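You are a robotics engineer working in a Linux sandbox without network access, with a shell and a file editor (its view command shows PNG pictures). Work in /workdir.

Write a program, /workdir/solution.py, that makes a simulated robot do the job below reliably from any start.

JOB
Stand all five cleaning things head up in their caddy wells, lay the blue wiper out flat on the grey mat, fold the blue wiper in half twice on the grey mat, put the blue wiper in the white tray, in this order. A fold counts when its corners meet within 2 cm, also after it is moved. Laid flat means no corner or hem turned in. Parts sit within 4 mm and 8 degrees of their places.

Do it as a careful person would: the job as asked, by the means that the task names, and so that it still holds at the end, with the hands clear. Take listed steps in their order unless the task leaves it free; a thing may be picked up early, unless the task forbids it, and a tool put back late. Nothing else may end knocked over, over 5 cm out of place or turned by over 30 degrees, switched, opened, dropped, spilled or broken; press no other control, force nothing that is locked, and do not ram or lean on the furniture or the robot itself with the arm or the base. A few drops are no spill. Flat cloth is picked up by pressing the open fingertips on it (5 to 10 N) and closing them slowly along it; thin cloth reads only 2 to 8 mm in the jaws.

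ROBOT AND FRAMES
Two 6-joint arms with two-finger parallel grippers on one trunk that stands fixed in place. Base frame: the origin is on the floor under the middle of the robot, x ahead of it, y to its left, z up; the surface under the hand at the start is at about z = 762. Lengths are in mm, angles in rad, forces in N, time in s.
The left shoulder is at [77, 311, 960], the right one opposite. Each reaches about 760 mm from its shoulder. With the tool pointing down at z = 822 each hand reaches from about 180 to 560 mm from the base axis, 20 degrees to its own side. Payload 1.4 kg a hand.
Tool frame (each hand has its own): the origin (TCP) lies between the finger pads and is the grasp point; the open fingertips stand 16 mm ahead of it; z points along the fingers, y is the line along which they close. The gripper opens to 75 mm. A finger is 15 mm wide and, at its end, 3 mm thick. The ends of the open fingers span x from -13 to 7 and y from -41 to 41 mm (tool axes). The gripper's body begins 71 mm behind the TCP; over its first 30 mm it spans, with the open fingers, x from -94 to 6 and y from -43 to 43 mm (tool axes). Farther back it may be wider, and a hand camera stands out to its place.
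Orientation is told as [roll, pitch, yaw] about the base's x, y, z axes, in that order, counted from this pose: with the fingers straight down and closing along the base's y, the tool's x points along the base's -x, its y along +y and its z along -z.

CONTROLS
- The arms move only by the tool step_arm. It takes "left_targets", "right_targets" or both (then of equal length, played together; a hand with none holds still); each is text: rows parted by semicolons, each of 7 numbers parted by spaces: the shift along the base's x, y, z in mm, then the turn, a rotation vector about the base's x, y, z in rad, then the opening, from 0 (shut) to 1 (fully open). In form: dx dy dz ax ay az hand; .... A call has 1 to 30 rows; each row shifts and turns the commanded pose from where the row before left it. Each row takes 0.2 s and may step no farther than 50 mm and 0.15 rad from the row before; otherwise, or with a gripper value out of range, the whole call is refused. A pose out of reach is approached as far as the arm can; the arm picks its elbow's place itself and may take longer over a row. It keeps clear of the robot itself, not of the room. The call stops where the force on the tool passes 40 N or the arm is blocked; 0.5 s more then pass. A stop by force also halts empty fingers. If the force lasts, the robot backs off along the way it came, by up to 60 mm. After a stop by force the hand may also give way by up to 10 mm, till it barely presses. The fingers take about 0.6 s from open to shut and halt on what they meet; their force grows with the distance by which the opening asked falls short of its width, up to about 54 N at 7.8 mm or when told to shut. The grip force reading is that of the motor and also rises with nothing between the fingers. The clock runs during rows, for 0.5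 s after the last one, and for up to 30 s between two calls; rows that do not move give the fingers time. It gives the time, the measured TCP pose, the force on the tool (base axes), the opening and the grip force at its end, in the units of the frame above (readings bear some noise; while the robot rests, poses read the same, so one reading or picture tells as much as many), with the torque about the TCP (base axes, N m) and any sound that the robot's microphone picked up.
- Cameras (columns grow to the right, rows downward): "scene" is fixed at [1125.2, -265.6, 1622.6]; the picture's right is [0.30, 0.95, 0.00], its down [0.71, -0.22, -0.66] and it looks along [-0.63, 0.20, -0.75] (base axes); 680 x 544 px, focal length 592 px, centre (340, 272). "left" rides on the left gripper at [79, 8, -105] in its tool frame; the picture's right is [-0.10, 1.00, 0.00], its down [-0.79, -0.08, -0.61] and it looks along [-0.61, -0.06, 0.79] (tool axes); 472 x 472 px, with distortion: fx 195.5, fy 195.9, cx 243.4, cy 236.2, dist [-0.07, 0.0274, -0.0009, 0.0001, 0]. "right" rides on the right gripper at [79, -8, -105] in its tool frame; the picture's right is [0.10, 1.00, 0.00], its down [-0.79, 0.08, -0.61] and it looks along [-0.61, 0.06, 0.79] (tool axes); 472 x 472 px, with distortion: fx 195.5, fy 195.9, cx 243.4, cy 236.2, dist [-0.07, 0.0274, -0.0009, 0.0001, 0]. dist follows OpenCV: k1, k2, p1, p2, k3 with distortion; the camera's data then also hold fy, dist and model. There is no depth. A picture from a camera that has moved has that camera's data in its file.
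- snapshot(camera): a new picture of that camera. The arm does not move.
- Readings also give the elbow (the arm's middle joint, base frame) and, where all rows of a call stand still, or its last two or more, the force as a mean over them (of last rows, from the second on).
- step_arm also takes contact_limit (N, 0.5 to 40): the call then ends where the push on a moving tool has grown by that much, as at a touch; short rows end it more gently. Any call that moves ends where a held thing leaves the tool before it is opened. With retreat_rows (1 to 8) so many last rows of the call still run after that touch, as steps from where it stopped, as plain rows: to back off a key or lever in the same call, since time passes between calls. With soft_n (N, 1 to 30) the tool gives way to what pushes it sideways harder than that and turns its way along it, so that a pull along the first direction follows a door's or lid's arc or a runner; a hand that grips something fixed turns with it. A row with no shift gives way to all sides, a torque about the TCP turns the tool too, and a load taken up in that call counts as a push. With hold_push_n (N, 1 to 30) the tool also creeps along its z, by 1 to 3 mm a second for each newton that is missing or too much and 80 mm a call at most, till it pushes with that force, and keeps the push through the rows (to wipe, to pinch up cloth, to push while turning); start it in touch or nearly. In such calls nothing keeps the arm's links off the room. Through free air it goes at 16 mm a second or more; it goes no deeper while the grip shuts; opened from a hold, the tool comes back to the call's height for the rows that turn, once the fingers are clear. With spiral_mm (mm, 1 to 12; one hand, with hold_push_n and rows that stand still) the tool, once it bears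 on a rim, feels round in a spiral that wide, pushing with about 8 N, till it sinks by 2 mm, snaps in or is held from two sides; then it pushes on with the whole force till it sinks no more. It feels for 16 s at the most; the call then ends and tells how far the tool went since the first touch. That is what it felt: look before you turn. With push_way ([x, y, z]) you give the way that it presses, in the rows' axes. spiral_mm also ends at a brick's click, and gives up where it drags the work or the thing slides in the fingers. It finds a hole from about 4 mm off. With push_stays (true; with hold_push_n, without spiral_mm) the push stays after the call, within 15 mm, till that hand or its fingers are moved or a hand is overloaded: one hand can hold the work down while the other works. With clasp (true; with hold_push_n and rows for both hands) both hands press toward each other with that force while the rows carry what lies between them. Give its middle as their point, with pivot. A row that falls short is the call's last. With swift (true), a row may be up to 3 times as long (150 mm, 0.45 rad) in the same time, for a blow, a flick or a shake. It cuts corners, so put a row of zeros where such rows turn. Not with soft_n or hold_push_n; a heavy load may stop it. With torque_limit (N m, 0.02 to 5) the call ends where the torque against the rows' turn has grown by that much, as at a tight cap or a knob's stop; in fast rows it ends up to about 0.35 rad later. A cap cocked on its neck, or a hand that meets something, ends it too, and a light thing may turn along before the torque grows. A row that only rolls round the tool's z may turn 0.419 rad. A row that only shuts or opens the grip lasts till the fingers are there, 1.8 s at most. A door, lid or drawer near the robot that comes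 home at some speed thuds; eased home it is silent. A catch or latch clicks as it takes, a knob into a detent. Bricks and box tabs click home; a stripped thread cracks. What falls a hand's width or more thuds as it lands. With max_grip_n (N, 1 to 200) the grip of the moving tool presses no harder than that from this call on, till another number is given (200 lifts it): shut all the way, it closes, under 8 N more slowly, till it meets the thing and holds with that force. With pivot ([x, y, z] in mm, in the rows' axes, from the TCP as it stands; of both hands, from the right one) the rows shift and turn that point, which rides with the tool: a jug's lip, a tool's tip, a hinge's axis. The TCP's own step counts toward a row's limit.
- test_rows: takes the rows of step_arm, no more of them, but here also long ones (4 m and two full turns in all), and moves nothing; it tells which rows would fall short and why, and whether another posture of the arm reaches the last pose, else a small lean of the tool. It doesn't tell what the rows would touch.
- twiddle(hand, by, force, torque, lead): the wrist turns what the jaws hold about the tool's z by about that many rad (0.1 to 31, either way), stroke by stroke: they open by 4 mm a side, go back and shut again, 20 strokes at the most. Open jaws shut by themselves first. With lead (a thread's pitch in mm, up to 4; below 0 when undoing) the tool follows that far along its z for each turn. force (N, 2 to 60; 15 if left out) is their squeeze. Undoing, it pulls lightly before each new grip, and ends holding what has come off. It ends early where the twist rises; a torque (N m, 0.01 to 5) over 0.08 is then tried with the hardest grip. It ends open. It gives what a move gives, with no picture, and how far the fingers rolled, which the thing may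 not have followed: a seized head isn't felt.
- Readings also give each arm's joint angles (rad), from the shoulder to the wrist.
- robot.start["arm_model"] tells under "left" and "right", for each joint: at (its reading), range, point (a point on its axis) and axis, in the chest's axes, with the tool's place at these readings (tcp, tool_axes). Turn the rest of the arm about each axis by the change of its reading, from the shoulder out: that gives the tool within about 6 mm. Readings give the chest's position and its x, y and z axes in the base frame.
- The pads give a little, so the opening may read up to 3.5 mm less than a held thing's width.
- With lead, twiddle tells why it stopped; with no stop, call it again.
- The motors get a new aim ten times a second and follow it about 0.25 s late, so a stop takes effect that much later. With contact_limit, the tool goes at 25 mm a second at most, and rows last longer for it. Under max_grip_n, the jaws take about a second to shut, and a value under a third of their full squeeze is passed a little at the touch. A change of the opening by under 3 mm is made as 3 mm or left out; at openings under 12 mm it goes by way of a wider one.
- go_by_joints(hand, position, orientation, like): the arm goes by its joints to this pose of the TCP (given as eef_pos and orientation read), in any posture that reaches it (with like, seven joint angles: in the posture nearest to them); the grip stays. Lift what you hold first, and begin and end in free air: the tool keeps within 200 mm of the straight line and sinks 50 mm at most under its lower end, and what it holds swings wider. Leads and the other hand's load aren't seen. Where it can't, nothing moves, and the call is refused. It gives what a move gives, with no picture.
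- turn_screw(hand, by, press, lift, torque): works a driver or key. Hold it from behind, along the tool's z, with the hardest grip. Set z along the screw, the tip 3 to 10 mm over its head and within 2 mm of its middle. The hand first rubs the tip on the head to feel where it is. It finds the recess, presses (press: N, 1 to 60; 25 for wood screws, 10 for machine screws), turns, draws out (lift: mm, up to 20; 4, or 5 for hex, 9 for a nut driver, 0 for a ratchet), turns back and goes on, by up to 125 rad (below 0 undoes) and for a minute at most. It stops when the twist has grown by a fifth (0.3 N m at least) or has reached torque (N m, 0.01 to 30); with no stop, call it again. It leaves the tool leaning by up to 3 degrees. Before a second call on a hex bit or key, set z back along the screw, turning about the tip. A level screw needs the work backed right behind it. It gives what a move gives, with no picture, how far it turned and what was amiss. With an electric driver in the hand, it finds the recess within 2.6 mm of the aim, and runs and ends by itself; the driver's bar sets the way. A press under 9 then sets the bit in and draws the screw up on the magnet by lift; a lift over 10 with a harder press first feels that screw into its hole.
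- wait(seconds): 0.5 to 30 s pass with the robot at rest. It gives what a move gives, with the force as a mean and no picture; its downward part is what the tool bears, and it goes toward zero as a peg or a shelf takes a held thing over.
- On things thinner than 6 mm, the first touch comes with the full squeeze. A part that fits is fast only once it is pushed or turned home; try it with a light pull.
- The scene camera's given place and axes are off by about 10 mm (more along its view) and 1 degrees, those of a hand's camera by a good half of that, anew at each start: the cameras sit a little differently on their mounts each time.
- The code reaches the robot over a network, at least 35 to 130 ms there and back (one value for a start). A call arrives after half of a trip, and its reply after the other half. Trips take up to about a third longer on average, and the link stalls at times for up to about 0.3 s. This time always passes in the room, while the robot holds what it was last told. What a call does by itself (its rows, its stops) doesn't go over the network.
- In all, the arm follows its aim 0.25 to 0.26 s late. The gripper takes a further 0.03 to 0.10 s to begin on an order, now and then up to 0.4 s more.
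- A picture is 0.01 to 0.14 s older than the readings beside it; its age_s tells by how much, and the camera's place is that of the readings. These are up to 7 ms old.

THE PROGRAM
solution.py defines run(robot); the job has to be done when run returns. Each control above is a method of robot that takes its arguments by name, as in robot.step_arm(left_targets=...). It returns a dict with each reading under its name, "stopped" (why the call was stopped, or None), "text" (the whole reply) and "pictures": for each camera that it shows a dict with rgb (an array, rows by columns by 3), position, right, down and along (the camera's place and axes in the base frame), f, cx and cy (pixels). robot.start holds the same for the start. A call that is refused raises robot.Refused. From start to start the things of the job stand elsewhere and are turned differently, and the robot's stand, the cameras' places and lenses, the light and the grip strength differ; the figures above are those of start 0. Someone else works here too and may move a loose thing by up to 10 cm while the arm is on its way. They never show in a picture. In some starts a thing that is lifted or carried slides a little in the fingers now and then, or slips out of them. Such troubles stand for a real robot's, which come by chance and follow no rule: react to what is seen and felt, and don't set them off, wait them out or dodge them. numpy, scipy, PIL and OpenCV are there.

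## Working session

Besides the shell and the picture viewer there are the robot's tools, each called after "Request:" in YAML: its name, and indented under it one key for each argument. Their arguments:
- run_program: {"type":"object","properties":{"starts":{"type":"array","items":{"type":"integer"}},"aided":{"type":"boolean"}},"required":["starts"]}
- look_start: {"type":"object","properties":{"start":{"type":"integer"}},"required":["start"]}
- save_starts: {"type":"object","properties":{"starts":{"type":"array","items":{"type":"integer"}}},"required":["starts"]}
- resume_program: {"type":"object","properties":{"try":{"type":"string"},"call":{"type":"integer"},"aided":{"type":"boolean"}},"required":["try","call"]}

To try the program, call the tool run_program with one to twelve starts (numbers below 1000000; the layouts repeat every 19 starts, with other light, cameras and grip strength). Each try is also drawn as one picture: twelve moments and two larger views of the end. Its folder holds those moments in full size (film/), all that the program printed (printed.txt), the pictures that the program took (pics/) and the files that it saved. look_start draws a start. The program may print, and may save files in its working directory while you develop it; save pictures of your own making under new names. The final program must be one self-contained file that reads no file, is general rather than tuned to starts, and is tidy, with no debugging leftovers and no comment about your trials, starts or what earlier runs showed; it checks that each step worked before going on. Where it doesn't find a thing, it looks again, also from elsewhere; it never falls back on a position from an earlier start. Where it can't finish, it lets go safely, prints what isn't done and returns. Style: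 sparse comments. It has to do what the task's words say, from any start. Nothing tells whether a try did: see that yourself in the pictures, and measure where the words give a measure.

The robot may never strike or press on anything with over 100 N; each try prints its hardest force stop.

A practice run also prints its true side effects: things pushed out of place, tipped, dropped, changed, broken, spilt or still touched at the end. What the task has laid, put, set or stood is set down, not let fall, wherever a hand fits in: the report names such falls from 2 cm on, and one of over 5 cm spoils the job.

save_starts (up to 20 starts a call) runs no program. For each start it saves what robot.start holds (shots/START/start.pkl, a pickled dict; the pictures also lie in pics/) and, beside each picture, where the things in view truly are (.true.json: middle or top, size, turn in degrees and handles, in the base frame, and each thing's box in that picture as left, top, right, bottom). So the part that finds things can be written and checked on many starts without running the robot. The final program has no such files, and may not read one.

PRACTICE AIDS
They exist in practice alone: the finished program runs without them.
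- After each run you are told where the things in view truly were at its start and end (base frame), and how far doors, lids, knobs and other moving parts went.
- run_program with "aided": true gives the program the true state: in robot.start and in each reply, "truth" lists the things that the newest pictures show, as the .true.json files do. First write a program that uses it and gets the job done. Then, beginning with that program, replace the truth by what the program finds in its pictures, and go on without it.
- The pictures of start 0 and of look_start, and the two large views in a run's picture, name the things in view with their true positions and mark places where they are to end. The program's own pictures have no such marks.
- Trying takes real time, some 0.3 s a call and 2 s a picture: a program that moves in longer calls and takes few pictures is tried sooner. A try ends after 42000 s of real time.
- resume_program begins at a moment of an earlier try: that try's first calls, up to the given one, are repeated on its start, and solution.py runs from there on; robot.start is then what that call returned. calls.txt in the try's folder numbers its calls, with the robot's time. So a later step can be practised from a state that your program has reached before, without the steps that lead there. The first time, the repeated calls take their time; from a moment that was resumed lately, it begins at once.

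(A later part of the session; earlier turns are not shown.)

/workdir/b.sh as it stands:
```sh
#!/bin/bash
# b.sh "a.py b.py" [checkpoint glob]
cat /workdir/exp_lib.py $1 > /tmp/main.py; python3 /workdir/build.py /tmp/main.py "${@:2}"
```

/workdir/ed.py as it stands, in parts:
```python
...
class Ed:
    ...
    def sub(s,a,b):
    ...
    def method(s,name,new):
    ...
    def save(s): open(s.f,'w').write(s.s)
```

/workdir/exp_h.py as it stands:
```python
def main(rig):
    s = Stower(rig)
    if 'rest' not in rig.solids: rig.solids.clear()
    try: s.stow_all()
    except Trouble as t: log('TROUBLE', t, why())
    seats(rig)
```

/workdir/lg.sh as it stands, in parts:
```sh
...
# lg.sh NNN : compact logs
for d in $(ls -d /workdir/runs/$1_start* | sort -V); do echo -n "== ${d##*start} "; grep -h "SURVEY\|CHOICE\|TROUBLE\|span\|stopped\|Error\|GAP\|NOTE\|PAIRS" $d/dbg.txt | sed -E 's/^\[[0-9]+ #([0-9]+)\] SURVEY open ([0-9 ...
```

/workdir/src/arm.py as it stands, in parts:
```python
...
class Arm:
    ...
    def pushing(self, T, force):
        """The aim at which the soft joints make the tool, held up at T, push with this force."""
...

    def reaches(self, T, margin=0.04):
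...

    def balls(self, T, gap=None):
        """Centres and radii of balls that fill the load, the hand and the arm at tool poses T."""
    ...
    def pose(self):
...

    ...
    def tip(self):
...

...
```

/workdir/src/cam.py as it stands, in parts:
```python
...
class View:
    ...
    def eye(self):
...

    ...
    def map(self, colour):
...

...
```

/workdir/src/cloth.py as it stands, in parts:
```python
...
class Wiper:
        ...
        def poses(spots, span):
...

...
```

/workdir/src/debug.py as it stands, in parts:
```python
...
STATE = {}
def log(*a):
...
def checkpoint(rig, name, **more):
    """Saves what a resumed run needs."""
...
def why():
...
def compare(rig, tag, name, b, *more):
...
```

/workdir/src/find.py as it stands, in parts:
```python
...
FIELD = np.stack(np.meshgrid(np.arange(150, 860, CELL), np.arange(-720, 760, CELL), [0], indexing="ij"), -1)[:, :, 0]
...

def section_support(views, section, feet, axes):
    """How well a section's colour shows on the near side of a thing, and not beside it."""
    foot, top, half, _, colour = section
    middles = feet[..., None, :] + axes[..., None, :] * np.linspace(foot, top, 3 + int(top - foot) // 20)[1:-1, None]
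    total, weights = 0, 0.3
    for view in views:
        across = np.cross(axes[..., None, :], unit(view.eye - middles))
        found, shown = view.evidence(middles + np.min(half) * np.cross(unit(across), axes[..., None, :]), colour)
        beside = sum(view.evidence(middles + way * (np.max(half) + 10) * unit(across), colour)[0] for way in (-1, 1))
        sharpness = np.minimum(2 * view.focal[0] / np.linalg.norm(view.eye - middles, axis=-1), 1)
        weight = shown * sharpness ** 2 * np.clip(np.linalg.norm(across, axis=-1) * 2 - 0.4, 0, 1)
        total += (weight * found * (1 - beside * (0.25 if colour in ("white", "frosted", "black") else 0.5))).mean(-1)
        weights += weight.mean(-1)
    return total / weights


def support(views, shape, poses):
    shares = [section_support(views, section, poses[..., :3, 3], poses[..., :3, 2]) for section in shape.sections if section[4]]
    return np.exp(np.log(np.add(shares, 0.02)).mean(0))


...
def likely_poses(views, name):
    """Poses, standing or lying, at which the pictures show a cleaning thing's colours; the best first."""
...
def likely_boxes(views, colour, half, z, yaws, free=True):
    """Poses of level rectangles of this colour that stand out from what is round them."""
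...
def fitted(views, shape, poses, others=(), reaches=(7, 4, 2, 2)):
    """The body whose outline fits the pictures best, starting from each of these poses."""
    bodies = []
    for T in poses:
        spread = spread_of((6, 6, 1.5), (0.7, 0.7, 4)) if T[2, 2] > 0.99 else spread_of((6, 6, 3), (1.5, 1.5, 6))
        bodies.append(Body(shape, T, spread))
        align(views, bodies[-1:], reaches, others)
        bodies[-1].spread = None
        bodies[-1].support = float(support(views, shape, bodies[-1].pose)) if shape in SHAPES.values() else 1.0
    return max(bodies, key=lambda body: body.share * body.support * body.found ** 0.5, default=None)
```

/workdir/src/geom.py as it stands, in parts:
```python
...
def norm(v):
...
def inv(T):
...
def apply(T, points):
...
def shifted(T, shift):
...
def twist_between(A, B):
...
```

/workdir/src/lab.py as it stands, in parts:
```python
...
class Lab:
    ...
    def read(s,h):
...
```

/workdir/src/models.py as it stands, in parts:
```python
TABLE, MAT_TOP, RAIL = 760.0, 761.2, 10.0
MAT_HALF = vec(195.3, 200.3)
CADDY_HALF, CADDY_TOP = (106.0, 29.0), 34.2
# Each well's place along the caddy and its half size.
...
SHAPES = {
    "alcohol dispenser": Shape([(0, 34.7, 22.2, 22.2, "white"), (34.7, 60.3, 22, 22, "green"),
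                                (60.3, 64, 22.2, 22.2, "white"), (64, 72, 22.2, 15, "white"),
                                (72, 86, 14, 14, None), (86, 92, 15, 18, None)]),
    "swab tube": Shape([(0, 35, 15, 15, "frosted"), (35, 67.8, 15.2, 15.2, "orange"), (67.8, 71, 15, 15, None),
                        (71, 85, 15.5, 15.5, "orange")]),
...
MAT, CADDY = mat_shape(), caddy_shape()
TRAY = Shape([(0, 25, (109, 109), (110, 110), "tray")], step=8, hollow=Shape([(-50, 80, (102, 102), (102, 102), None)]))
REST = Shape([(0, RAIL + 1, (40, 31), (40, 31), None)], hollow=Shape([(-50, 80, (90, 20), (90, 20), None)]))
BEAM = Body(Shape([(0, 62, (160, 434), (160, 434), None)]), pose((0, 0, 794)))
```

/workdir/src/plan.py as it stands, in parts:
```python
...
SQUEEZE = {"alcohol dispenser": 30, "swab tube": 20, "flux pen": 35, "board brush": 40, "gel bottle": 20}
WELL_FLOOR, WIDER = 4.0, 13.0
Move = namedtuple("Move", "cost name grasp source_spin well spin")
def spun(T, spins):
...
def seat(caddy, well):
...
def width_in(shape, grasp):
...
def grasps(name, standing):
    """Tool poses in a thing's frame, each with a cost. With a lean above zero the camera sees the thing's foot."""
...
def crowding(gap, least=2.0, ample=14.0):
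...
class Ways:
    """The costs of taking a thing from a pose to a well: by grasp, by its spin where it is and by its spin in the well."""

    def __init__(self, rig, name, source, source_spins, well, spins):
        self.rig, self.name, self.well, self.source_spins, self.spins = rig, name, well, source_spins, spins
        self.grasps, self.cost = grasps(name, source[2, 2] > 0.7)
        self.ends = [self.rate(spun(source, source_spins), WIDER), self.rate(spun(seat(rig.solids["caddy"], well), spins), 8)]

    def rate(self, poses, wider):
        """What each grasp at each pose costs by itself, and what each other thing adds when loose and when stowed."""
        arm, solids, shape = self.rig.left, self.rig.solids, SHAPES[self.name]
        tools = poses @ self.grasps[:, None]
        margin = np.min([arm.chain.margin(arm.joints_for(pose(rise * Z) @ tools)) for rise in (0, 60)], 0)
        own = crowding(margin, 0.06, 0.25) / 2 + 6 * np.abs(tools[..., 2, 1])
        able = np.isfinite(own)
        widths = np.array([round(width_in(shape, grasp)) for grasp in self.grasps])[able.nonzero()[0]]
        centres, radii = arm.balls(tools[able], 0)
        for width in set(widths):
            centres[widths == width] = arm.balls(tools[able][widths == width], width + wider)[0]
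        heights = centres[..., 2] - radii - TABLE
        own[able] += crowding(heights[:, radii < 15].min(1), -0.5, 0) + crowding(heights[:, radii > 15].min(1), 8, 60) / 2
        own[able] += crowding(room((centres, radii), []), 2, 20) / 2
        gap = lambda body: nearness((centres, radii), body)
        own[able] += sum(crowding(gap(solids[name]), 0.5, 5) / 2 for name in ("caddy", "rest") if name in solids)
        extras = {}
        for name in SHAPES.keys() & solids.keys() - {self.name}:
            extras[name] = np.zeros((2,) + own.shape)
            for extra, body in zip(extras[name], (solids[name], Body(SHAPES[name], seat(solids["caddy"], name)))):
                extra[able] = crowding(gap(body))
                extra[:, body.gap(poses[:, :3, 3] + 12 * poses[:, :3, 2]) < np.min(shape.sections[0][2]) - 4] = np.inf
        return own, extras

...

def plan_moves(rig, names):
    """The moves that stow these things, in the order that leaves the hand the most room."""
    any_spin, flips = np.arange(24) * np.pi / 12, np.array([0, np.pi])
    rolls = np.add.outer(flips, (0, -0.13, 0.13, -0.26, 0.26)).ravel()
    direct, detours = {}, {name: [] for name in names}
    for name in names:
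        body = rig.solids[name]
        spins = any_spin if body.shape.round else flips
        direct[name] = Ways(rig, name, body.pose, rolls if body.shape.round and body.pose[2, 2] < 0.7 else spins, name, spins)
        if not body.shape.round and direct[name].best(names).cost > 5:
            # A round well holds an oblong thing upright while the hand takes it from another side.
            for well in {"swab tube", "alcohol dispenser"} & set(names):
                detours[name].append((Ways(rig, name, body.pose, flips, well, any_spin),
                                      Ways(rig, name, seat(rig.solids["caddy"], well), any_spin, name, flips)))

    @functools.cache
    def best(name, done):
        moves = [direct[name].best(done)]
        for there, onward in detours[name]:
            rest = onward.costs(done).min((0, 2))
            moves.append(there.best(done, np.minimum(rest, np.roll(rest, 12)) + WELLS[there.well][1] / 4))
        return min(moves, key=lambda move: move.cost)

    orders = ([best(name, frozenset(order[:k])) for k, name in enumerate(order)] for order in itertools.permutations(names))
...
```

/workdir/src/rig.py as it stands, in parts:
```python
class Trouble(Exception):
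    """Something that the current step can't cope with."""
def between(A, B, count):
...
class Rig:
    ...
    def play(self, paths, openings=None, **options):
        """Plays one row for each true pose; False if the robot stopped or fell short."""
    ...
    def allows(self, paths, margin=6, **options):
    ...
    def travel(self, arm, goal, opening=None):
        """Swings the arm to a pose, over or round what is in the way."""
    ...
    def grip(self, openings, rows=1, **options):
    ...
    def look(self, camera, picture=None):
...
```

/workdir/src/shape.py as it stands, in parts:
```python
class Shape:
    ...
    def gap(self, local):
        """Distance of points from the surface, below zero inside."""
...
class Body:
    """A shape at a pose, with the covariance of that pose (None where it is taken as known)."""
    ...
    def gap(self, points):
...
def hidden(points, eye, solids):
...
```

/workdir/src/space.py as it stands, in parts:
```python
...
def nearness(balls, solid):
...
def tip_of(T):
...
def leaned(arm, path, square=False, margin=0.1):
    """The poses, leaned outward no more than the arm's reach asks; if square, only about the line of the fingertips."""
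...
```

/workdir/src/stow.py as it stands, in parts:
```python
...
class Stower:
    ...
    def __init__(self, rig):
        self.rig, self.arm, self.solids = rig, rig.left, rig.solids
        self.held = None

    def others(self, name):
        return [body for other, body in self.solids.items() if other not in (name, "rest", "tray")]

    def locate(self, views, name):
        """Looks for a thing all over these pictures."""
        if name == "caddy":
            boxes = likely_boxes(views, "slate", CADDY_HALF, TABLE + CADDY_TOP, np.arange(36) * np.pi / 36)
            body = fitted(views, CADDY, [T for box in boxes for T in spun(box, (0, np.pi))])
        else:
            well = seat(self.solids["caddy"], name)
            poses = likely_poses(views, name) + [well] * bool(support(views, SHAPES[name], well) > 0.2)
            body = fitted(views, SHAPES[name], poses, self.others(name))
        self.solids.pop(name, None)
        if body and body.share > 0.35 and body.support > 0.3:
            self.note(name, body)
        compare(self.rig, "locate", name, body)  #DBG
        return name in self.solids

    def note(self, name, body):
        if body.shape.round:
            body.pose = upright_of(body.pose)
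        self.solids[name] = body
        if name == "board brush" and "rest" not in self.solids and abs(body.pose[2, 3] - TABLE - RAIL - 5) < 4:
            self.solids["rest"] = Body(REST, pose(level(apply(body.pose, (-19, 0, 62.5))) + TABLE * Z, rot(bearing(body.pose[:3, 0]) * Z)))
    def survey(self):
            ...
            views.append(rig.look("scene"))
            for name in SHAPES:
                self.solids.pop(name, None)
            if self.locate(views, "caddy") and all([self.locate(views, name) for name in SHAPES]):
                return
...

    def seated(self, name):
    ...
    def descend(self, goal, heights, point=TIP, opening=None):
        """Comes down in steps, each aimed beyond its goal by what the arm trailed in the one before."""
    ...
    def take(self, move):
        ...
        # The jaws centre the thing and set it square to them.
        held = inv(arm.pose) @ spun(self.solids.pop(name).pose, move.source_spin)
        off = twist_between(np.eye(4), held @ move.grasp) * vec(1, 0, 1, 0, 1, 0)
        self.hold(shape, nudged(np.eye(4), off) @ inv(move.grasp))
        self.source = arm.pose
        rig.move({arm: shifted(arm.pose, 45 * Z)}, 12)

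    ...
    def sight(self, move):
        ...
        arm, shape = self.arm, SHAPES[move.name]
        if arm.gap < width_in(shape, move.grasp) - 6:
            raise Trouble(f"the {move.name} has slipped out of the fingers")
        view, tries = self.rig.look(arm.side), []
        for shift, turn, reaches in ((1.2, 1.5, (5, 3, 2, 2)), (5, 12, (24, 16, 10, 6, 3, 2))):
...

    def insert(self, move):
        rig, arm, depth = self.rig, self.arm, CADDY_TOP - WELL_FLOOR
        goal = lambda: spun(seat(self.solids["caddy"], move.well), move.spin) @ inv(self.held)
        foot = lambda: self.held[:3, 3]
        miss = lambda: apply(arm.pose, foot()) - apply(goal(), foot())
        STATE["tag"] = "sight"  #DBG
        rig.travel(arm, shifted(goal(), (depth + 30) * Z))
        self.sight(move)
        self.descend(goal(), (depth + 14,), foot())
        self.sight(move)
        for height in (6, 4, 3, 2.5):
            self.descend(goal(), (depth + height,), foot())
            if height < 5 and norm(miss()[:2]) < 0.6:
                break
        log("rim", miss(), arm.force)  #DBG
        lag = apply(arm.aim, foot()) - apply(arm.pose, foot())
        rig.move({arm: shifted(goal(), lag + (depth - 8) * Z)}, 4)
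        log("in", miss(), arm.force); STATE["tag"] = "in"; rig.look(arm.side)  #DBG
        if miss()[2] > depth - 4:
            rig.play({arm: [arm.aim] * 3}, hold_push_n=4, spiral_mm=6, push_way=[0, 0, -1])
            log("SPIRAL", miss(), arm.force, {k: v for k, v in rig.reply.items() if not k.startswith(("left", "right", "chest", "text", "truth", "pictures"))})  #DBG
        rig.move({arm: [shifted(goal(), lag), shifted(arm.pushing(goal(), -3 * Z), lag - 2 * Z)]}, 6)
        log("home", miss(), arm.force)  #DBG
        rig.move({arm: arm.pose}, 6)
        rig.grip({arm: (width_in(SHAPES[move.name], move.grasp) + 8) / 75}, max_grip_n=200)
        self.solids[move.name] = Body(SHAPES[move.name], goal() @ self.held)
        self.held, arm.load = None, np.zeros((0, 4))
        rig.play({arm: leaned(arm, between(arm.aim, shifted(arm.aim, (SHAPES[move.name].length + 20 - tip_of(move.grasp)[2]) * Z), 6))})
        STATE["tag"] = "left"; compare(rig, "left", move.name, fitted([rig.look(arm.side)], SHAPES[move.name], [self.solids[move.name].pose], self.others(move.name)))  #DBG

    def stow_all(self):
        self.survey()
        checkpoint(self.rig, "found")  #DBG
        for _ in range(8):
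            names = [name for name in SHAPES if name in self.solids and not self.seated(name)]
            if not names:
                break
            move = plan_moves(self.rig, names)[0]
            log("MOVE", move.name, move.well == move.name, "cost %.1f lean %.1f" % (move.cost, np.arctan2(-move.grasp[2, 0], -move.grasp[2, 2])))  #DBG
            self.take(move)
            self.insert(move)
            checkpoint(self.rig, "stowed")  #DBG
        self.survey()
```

View /workdir/v/a.png

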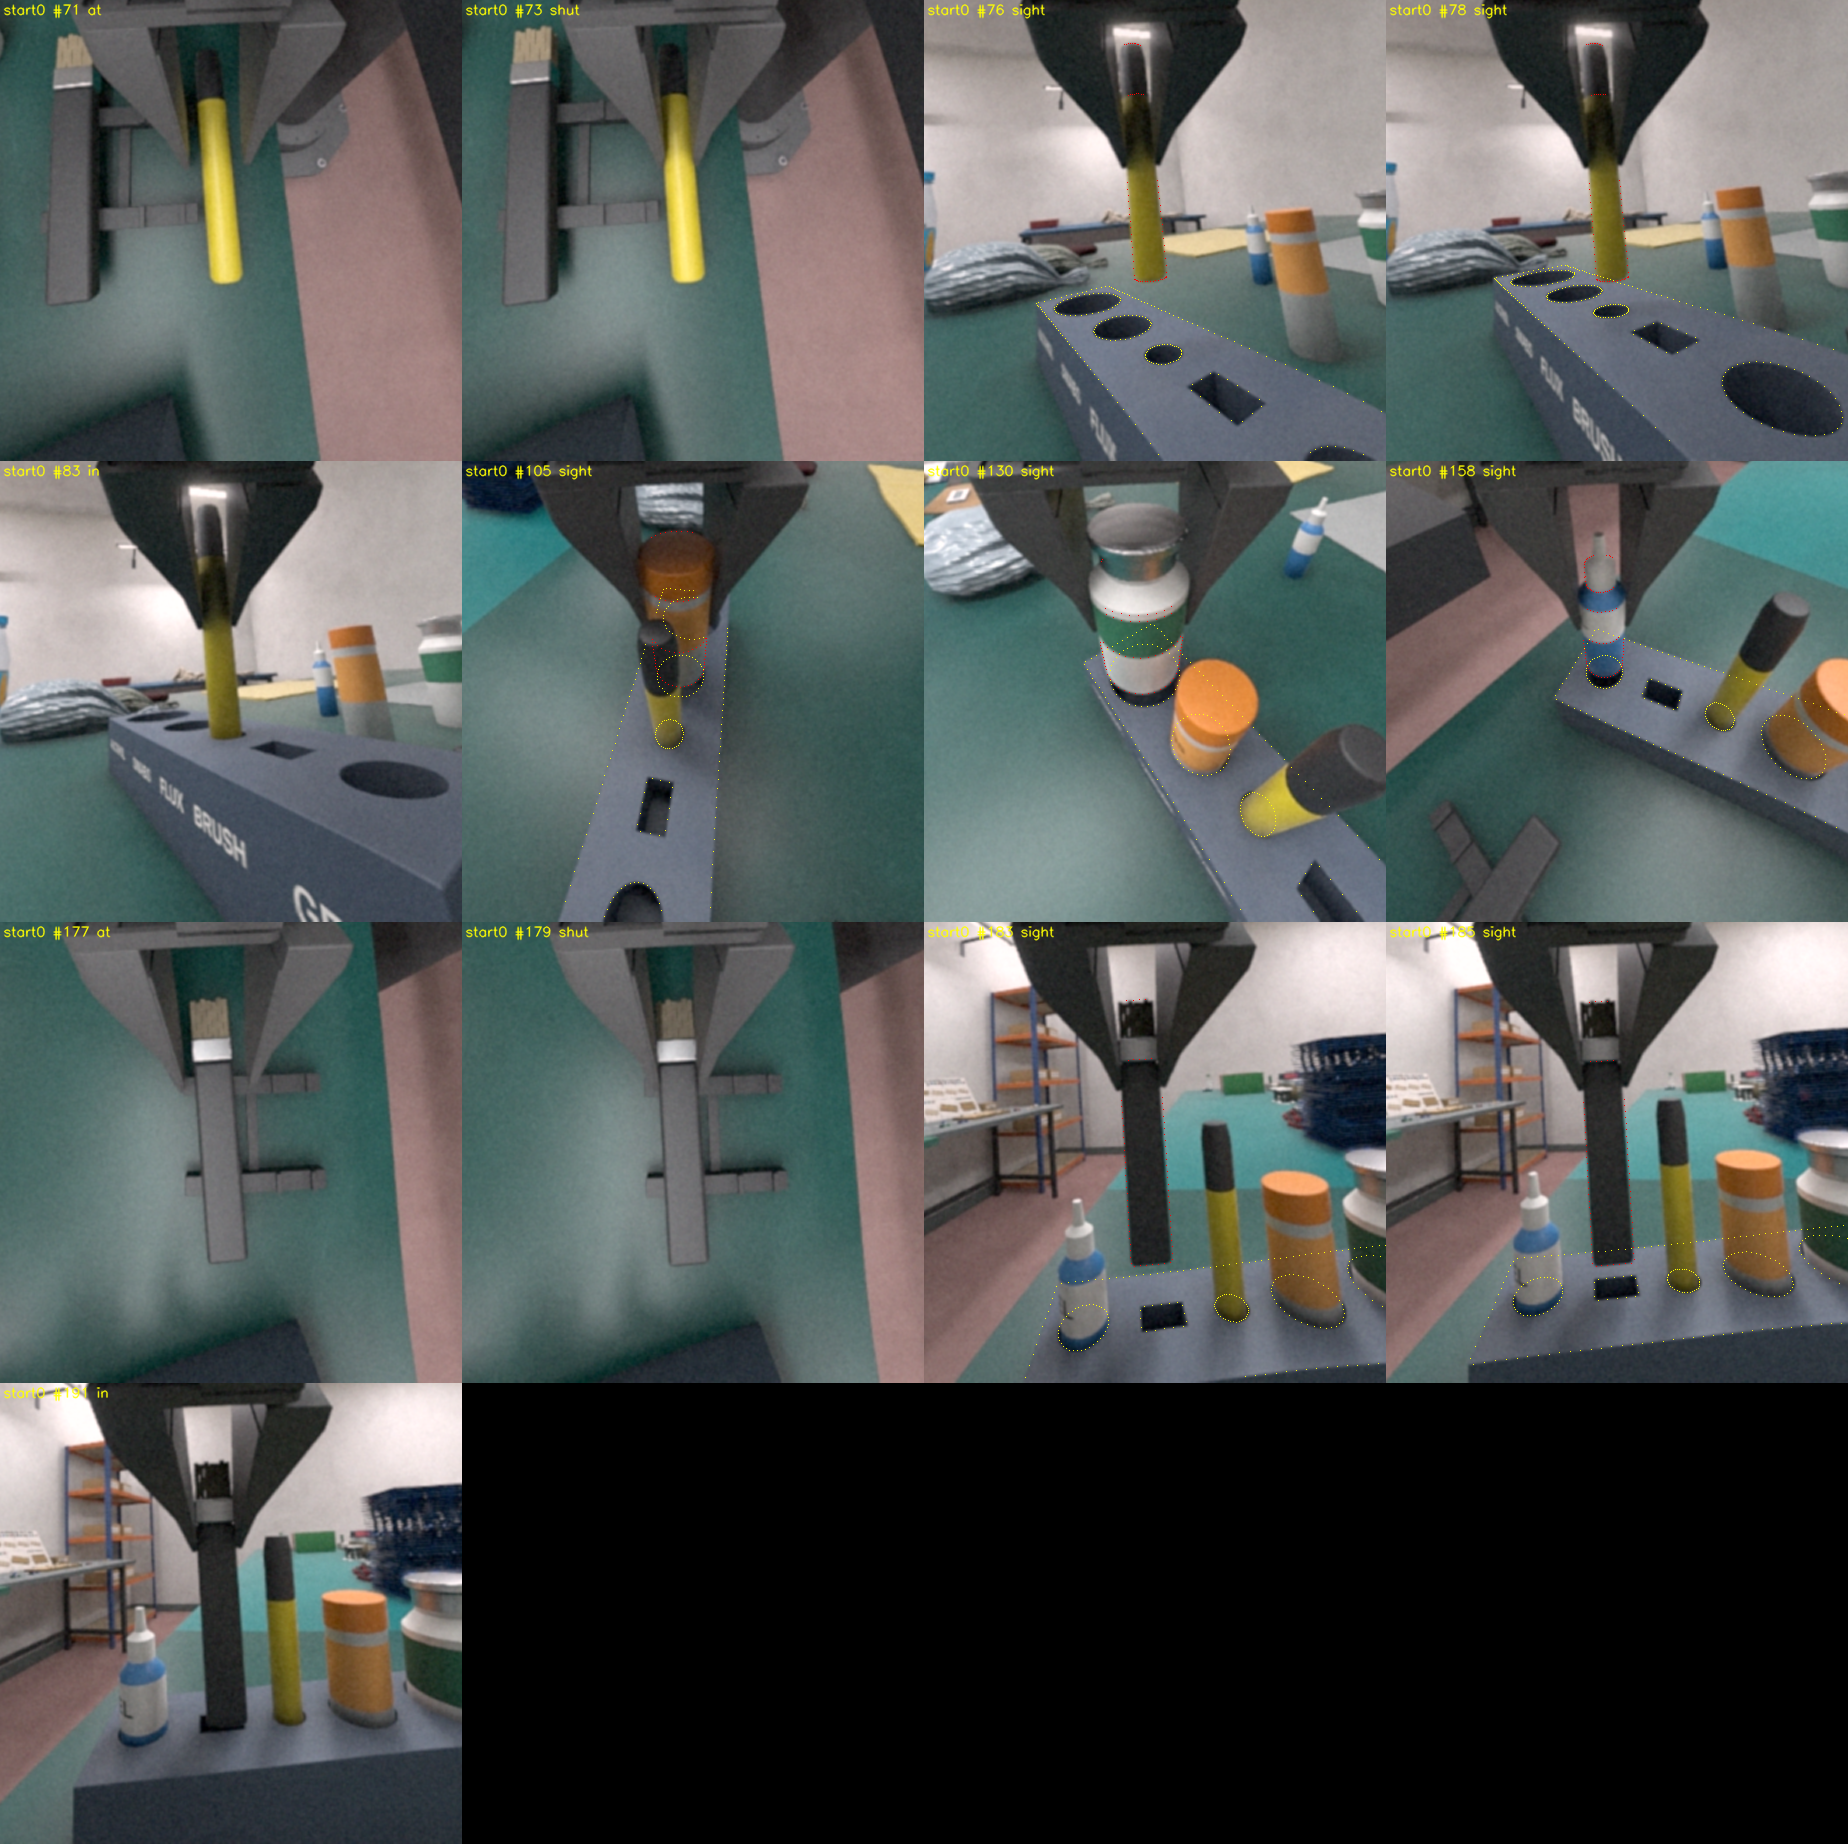

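```bash
cd /workdir && cat > /tmp/e.py <<'E'
exec(open('/workdir/ed.py').read())
e=Ed('models.py'); e.sub("(106.0, 29.0), 34.2","(106.0, 29.0), 35.7"); e.sub("(40, 31), (40, 31)","(41, 31), (41, 31)"); e.save()
e=Ed('plan.py'); e.sub("WIDER = 4.0,","WIDER = 5.7,")
e.sub("source_spins, well, spins):\n        self.rig","source_spins, well, spins, grasp=None):\n        self.rig")
e.sub("self.grasps, self.cost = grasps(name, source[2, 2] > 0.7)","self.grasps, self.cost = grasps(name, source[2, 2] > 0.7) if grasp is None else (grasp[None], np.zeros(1))")
e.sub("""        extras = {}
""","""        extras, feet = {}, poses[able.nonzero()[1], :3, 3]
        sight = np.linspace(feet, centres[:, -13], 12, axis=1) + 35 * Z, np.full(12, 5.0)
""")
e.sub("extra[able] = crowding(gap(body))\n","extra[able] = crowding(gap(body)) + 0.5 * (nearness(sight, body) < 0)\n")
e.sub("def plan_moves(rig, names):","def plan_moves(rig, names, failed=()):")
e.sub("        if not body.shape.round and direct","""        for move in failed:
            direct[name].cost += (move.name == name) * 2 * (np.linalg.norm(direct[name].grasps - move.grasp, axis=(1, 2)) < 5)
        if not body.shape.round and direct""")
e.save()
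e=Ed('stow.py')
e.sub("        self.held = None\n\n    def others","        self.held = self.source = None\n\n    def others")
e.method('locate','''    def locate(self, views, name):
        """Looks for a thing where it was last seen, and else all over these pictures."""
        shape, others, old = SHAPES.get(name, CADDY), self.others(name), self.solids.pop(name, None)
        known = [old.pose] if old else []
        if name == "caddy":
            body = fitted(views, shape, known, others)
            if not body or body.share < 0.7:
                left = FIELD[..., 1] > self.rig.mat.pose[1, 3] - 100
                boxes = likely_boxes(views, "slate", CADDY_HALF, TABLE + CADDY_TOP, np.arange(36) * np.pi / 36, left)
                body = fitted(views, shape, known + [T for box in boxes for T in spun(box, (0, np.pi))], reaches=(10, 7, 4, 2, 2))
        else:
            known.append(seat(self.solids["caddy"], name))
            body = fitted(views, shape, known, others)
            if body.share < 0.55 or body.support < 0.5:
                body = fitted(views, shape, known + likely_poses(views, name), others)
        compare(self.rig, "locate", name, body)  #DBG
        if body and body.share > 0.38 and body.support > 0.3:
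            self.note(name, body)
        return name in self.solids
''')
e.sub("""            for name in SHAPES:
                self.solids.pop(name, None)
""","")
e.sub("""        held = inv(arm.pose) @ spun(self.solids.pop(name).pose, move.source_spin)
        off = twist_between(np.eye(4), held @ move.grasp)""","""        self.source = spun(self.solids.pop(name).pose, move.source_spin)
        off = twist_between(np.eye(4), inv(arm.pose) @ self.source @ move.grasp)""")
e.sub("        self.source = arm.pose\n","")
e.method('insert','''    def insert(self, move):
        """Steers the thing's foot over the well by sight, feels for the hole if it lands on the rim, and sets it down."""
        rig, arm, depth = self.rig, self.arm, CADDY_TOP - WELL_FLOOR
        goal = lambda: spun(seat(self.solids["caddy"], move.well), move.spin) @ inv(self.held)
        foot = lambda T: apply(T, self.held[:3, 3])
        miss = lambda: foot(arm.pose) - foot(goal())
        for attempt in range(5):
            STATE["tag"] = "sight"  #DBG
            rig.travel(arm, leaned(arm, shifted(goal(), (depth + 30) * Z), margin=0.04)[0])
            self.sight(move)
            if not rig.allows({arm: [goal(), shifted(goal(), (depth + 15) * Z)]}, -2, skip=["caddy"]):
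                move = self.replan(move)
                continue
            self.descend(goal(), (depth + 14,), self.held[:3, 3])
            self.sight(move)
            for height in (7, 5, 4, 3.5, 3):
                self.descend(goal(), (depth + height,), self.held[:3, 3])
                if height < 6 and norm(miss()[:2]) < 0.7:
                    break
            log("rim", miss(), arm.force)  #DBG
            lag = foot(arm.aim) - foot(arm.pose)
            rig.move({arm: shifted(goal(), lag + (depth - 9) * Z)}, 4)
            log("in", miss(), arm.force); STATE["tag"] = "in"; rig.look(arm.side)  #DBG
            if miss()[2] > depth - 5:
                rig.play({arm: [arm.aim] * 3}, hold_push_n=4, spiral_mm=min(6 + 2 * attempt, 10), push_way=[0, 0, -1])
                log("SPIRAL", miss(), arm.force)  #DBG
            if miss()[2] < depth - 7:
                rig.move({arm: [shifted(goal(), lag), shifted(arm.pushing(goal(), -(2 + 2 * attempt) * Z), lag - 2 * Z)]}, 6)
                log("home", miss(), arm.force)  #DBG
            self.check_hold(move)
            if miss()[2] < 10:
                return self.release(move, goal() @ self.held)
            rig.move({arm: shifted(goal(), (depth + 20) * Z)}, 8)
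        raise Trouble(f"the {move.name} doesn't go into its well")

    def check_hold(self, move):
        if self.arm.gap < width_in(SHAPES[move.name], move.grasp) - 6:
            raise Trouble(f"the {move.name} has slipped in the fingers")

    def replan(self, move):
        """Another side from which to come at the well, with the thing as it now sits in the hand."""
        spins = np.arange(0, 24, 1 if SHAPES[move.name].round else 12) * np.pi / 12
        own, extras = Ways(self.rig, move.name, self.source, [0], move.well, spins, inv(self.held)).ends[1]
        costs = own + sum(extra[0] for extra in extras.values())
        if np.isinf(costs.min()):
            raise Trouble(f"the hand can't bring the {move.name} to its well")
        return move._replace(spin=spins[costs.argmin()])

    def release(self, move, place):
        rig, arm, shape = self.rig, self.arm, SHAPES[move.name]
        rig.move({arm: arm.pose}, 6)
        rig.grip({arm: min(1.0, (max(arm.gap, width_in(shape, move.grasp)) + 8) / 75)}, max_grip_n=200)
        self.solids[move.name] = Body(shape, place)
        self.held, arm.load = None, np.zeros((0, 4))
        rise = max(apply(place, shape.length * Z)[2] + 20 - arm.tip[2], 40)
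        rig.play({arm: leaned(arm, between(arm.aim, shifted(arm.aim, rise * Z), 6), margin=0.03)})

    def let_go(self, move):
        """Sets the thing back where it was taken, if the hand still has it, and draws the hand clear."""
        rig, arm = self.rig, self.arm
        if self.held is not None and arm.gap > 3:
            goal = self.source @ inv(self.held)
            centres, radii = arm.balls(goal)
            if not arm.reaches(goal) or (centres[:, 2] - radii).min() < TABLE - 10:
                goal = shifted(self.source @ move.grasp, 5 * Z)
            rig.move({arm: leaned(arm, shifted(arm.aim, 30 * Z), margin=0.03)}, 12)
            rig.travel(arm, leaned(arm, shifted(goal, 45 * Z), margin=0.04)[0])
            self.descend(goal, (12, -2))
        if self.held is not None:
            self.release(move, self.source)
        elif arm.opening < 0.9 and move.name in self.solids:
            self.release(move, self.solids[move.name].pose)
''')
e.sub("""        if arm.gap < width_in(shape, move.grasp) - 6:
            raise Trouble(f"the {move.name} has slipped out of the fingers")
""","        self.check_hold(move)\n")
e.method('stow_all','''    def stow_all(self):
        """Gives the names of the things that aren't in their wells at the end."""
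        failed, unseated = [], lambda: [name for name in SHAPES if not self.seated(name)]
        for _ in range(8):
            self.survey()
            checkpoint(self.rig, "found")  #DBG
            if not unseated():
                break
            while names := [name for name in unseated() if name in self.solids]:
                move = plan_moves(self.rig, names, failed)[0]
                log("MOVE", move.name, move.well == move.name, "cost %.1f lean %.1f h%.0f" % (move.cost, np.arctan2(-move.grasp[2, 0], -move.grasp[2, 2]), tip_of(move.grasp)[2]))  #DBG
                if np.isinf(move.cost):
                    break
                try:
                    self.take(move)
                    self.insert(move)
                except Trouble as trouble:
                    log("TROUBLE", trouble, why()); STATE["tag"] = "trouble"; self.rig.look("left"); self.rig.look("scene")  #DBG
                    failed.append(move)
                    self.let_go(move)
                    break
                checkpoint(self.rig, "stowed")  #DBG
                if move.well != move.name:
                    break
        return unseated()
''')
e.save()
e=Ed('find.py')
e.sub("def section_support(views, section, feet, axes):","def section_support(views, section, feet, axes, others=()):")
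e.sub("        beside = sum(","        shown = shown & ~hidden(middles, view.eye, others) if others else shown\n        beside = sum(")
e.sub("    return total / weights\n","    return (total + 0.15 * bool(others)) / weights\n")
e.sub("def support(views, shape, poses):","def support(views, shape, poses, others=()):")
e.sub("poses[..., :3, 2]) for section","poses[..., :3, 2], others) for section")
e.sub("bodies[-1].pose)) if shape","bodies[-1].pose, others)) if shape")
e.save()
E
python3 /tmp/e.py; sed -i 's/    try: s.stow_all()/    try: log("LEFT", s.stow_all())/' exp_h.py; ./b.sh exp_h.py
cat > lt.py <<'E'
import sys,re,glob
# lt.py NNN : compact log of the things step
for d in sorted(glob.glob(f'runs/{sys.argv[1]}_*'),key=lambda s:int(s.split('start')[1])):
    n=int(d.split('start')[1]); o=[f'{n}(L{n%19}):']; loc=0
    for l in open(d+'/dbg.txt'):
        m=re.match(r'\[(\d+) #(\d+)\] (.*)',l)
        if not m: o.append(l.strip()[:110]); continue
        t,c,s=m.groups(); w=s.split(); nums=lambda k=0:[float(x) for x in re.findall(r'\[([^\]]*)\]',s)[k].split()]
        if w[0]=='MOVE': o.append('| #%s %s%s b%s'%(c,w[2][:3],'' if w[3]=='True' else '>via',w[7])+(' c'+w[5] if float(w[5])>4 else ''))
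        elif w[0]=='at' and max(map(abs,nums()))>2.5: o.append('at%s'%[round(v) for v in nums()])
        elif w[0]=='SPIRAL': o.append('S%.0f'%nums()[2])
        elif w[0]=='home' and abs(nums()[2])>4: o.append('home%.0f'%nums()[2])
        elif w[0]=='sight1': o.append('#%s slid%s'%(c,[round(v) for v in nums(-1)]))
        elif w[0] in('sight0','confirm','locate','sight') and len(w)>4 and (float(w[2][1:])<.45 or w[0][0]!='s' and float(w[4][1:])<.4 or 'tilt' in s and max(map(abs,nums()))>6): o.append('(#%s %s)'%(c,re.sub(r'\.\d?(?=[ \]])| +(?= )','',s[:70]) if 0 else ' '.join(w[:5])+str([round(v) for v in nums()] if '[' in s else '')))
        elif w[0]=='stopped' and 'sank' not in s: o.append('#%s stop:%s'%(c,s.split(':',1)[-1][:60]))
        elif w[0]=='TROUBLE': o.append('#%s !%s'%(c,s[8:] if re.search('room|way|reach',s.split(' l reach')[0].split(' r reach')[0]) else s[8:].split(' l reach')[0]))
        elif w[0]=='LEFT': o.append('t%s %s'%(t,s))
        elif w[0]=='SEATS':
            bad=[m for m in re.findall(r'(\w+) \[(-?\d+), (-?\d+), (-?\d+)\] t(\d+)',s) if max(abs(int(m[1])),abs(int(m[2])),abs(int(m[3])-6))>2 or int(m[4])>2]; o.append(str(bad) if bad else 'seats ok'); break
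        elif w[0].startswith('Trace') or 'File' in s: o.append(s[:100])
    print(' '.join(o))
E
```

```text
(no output)
```

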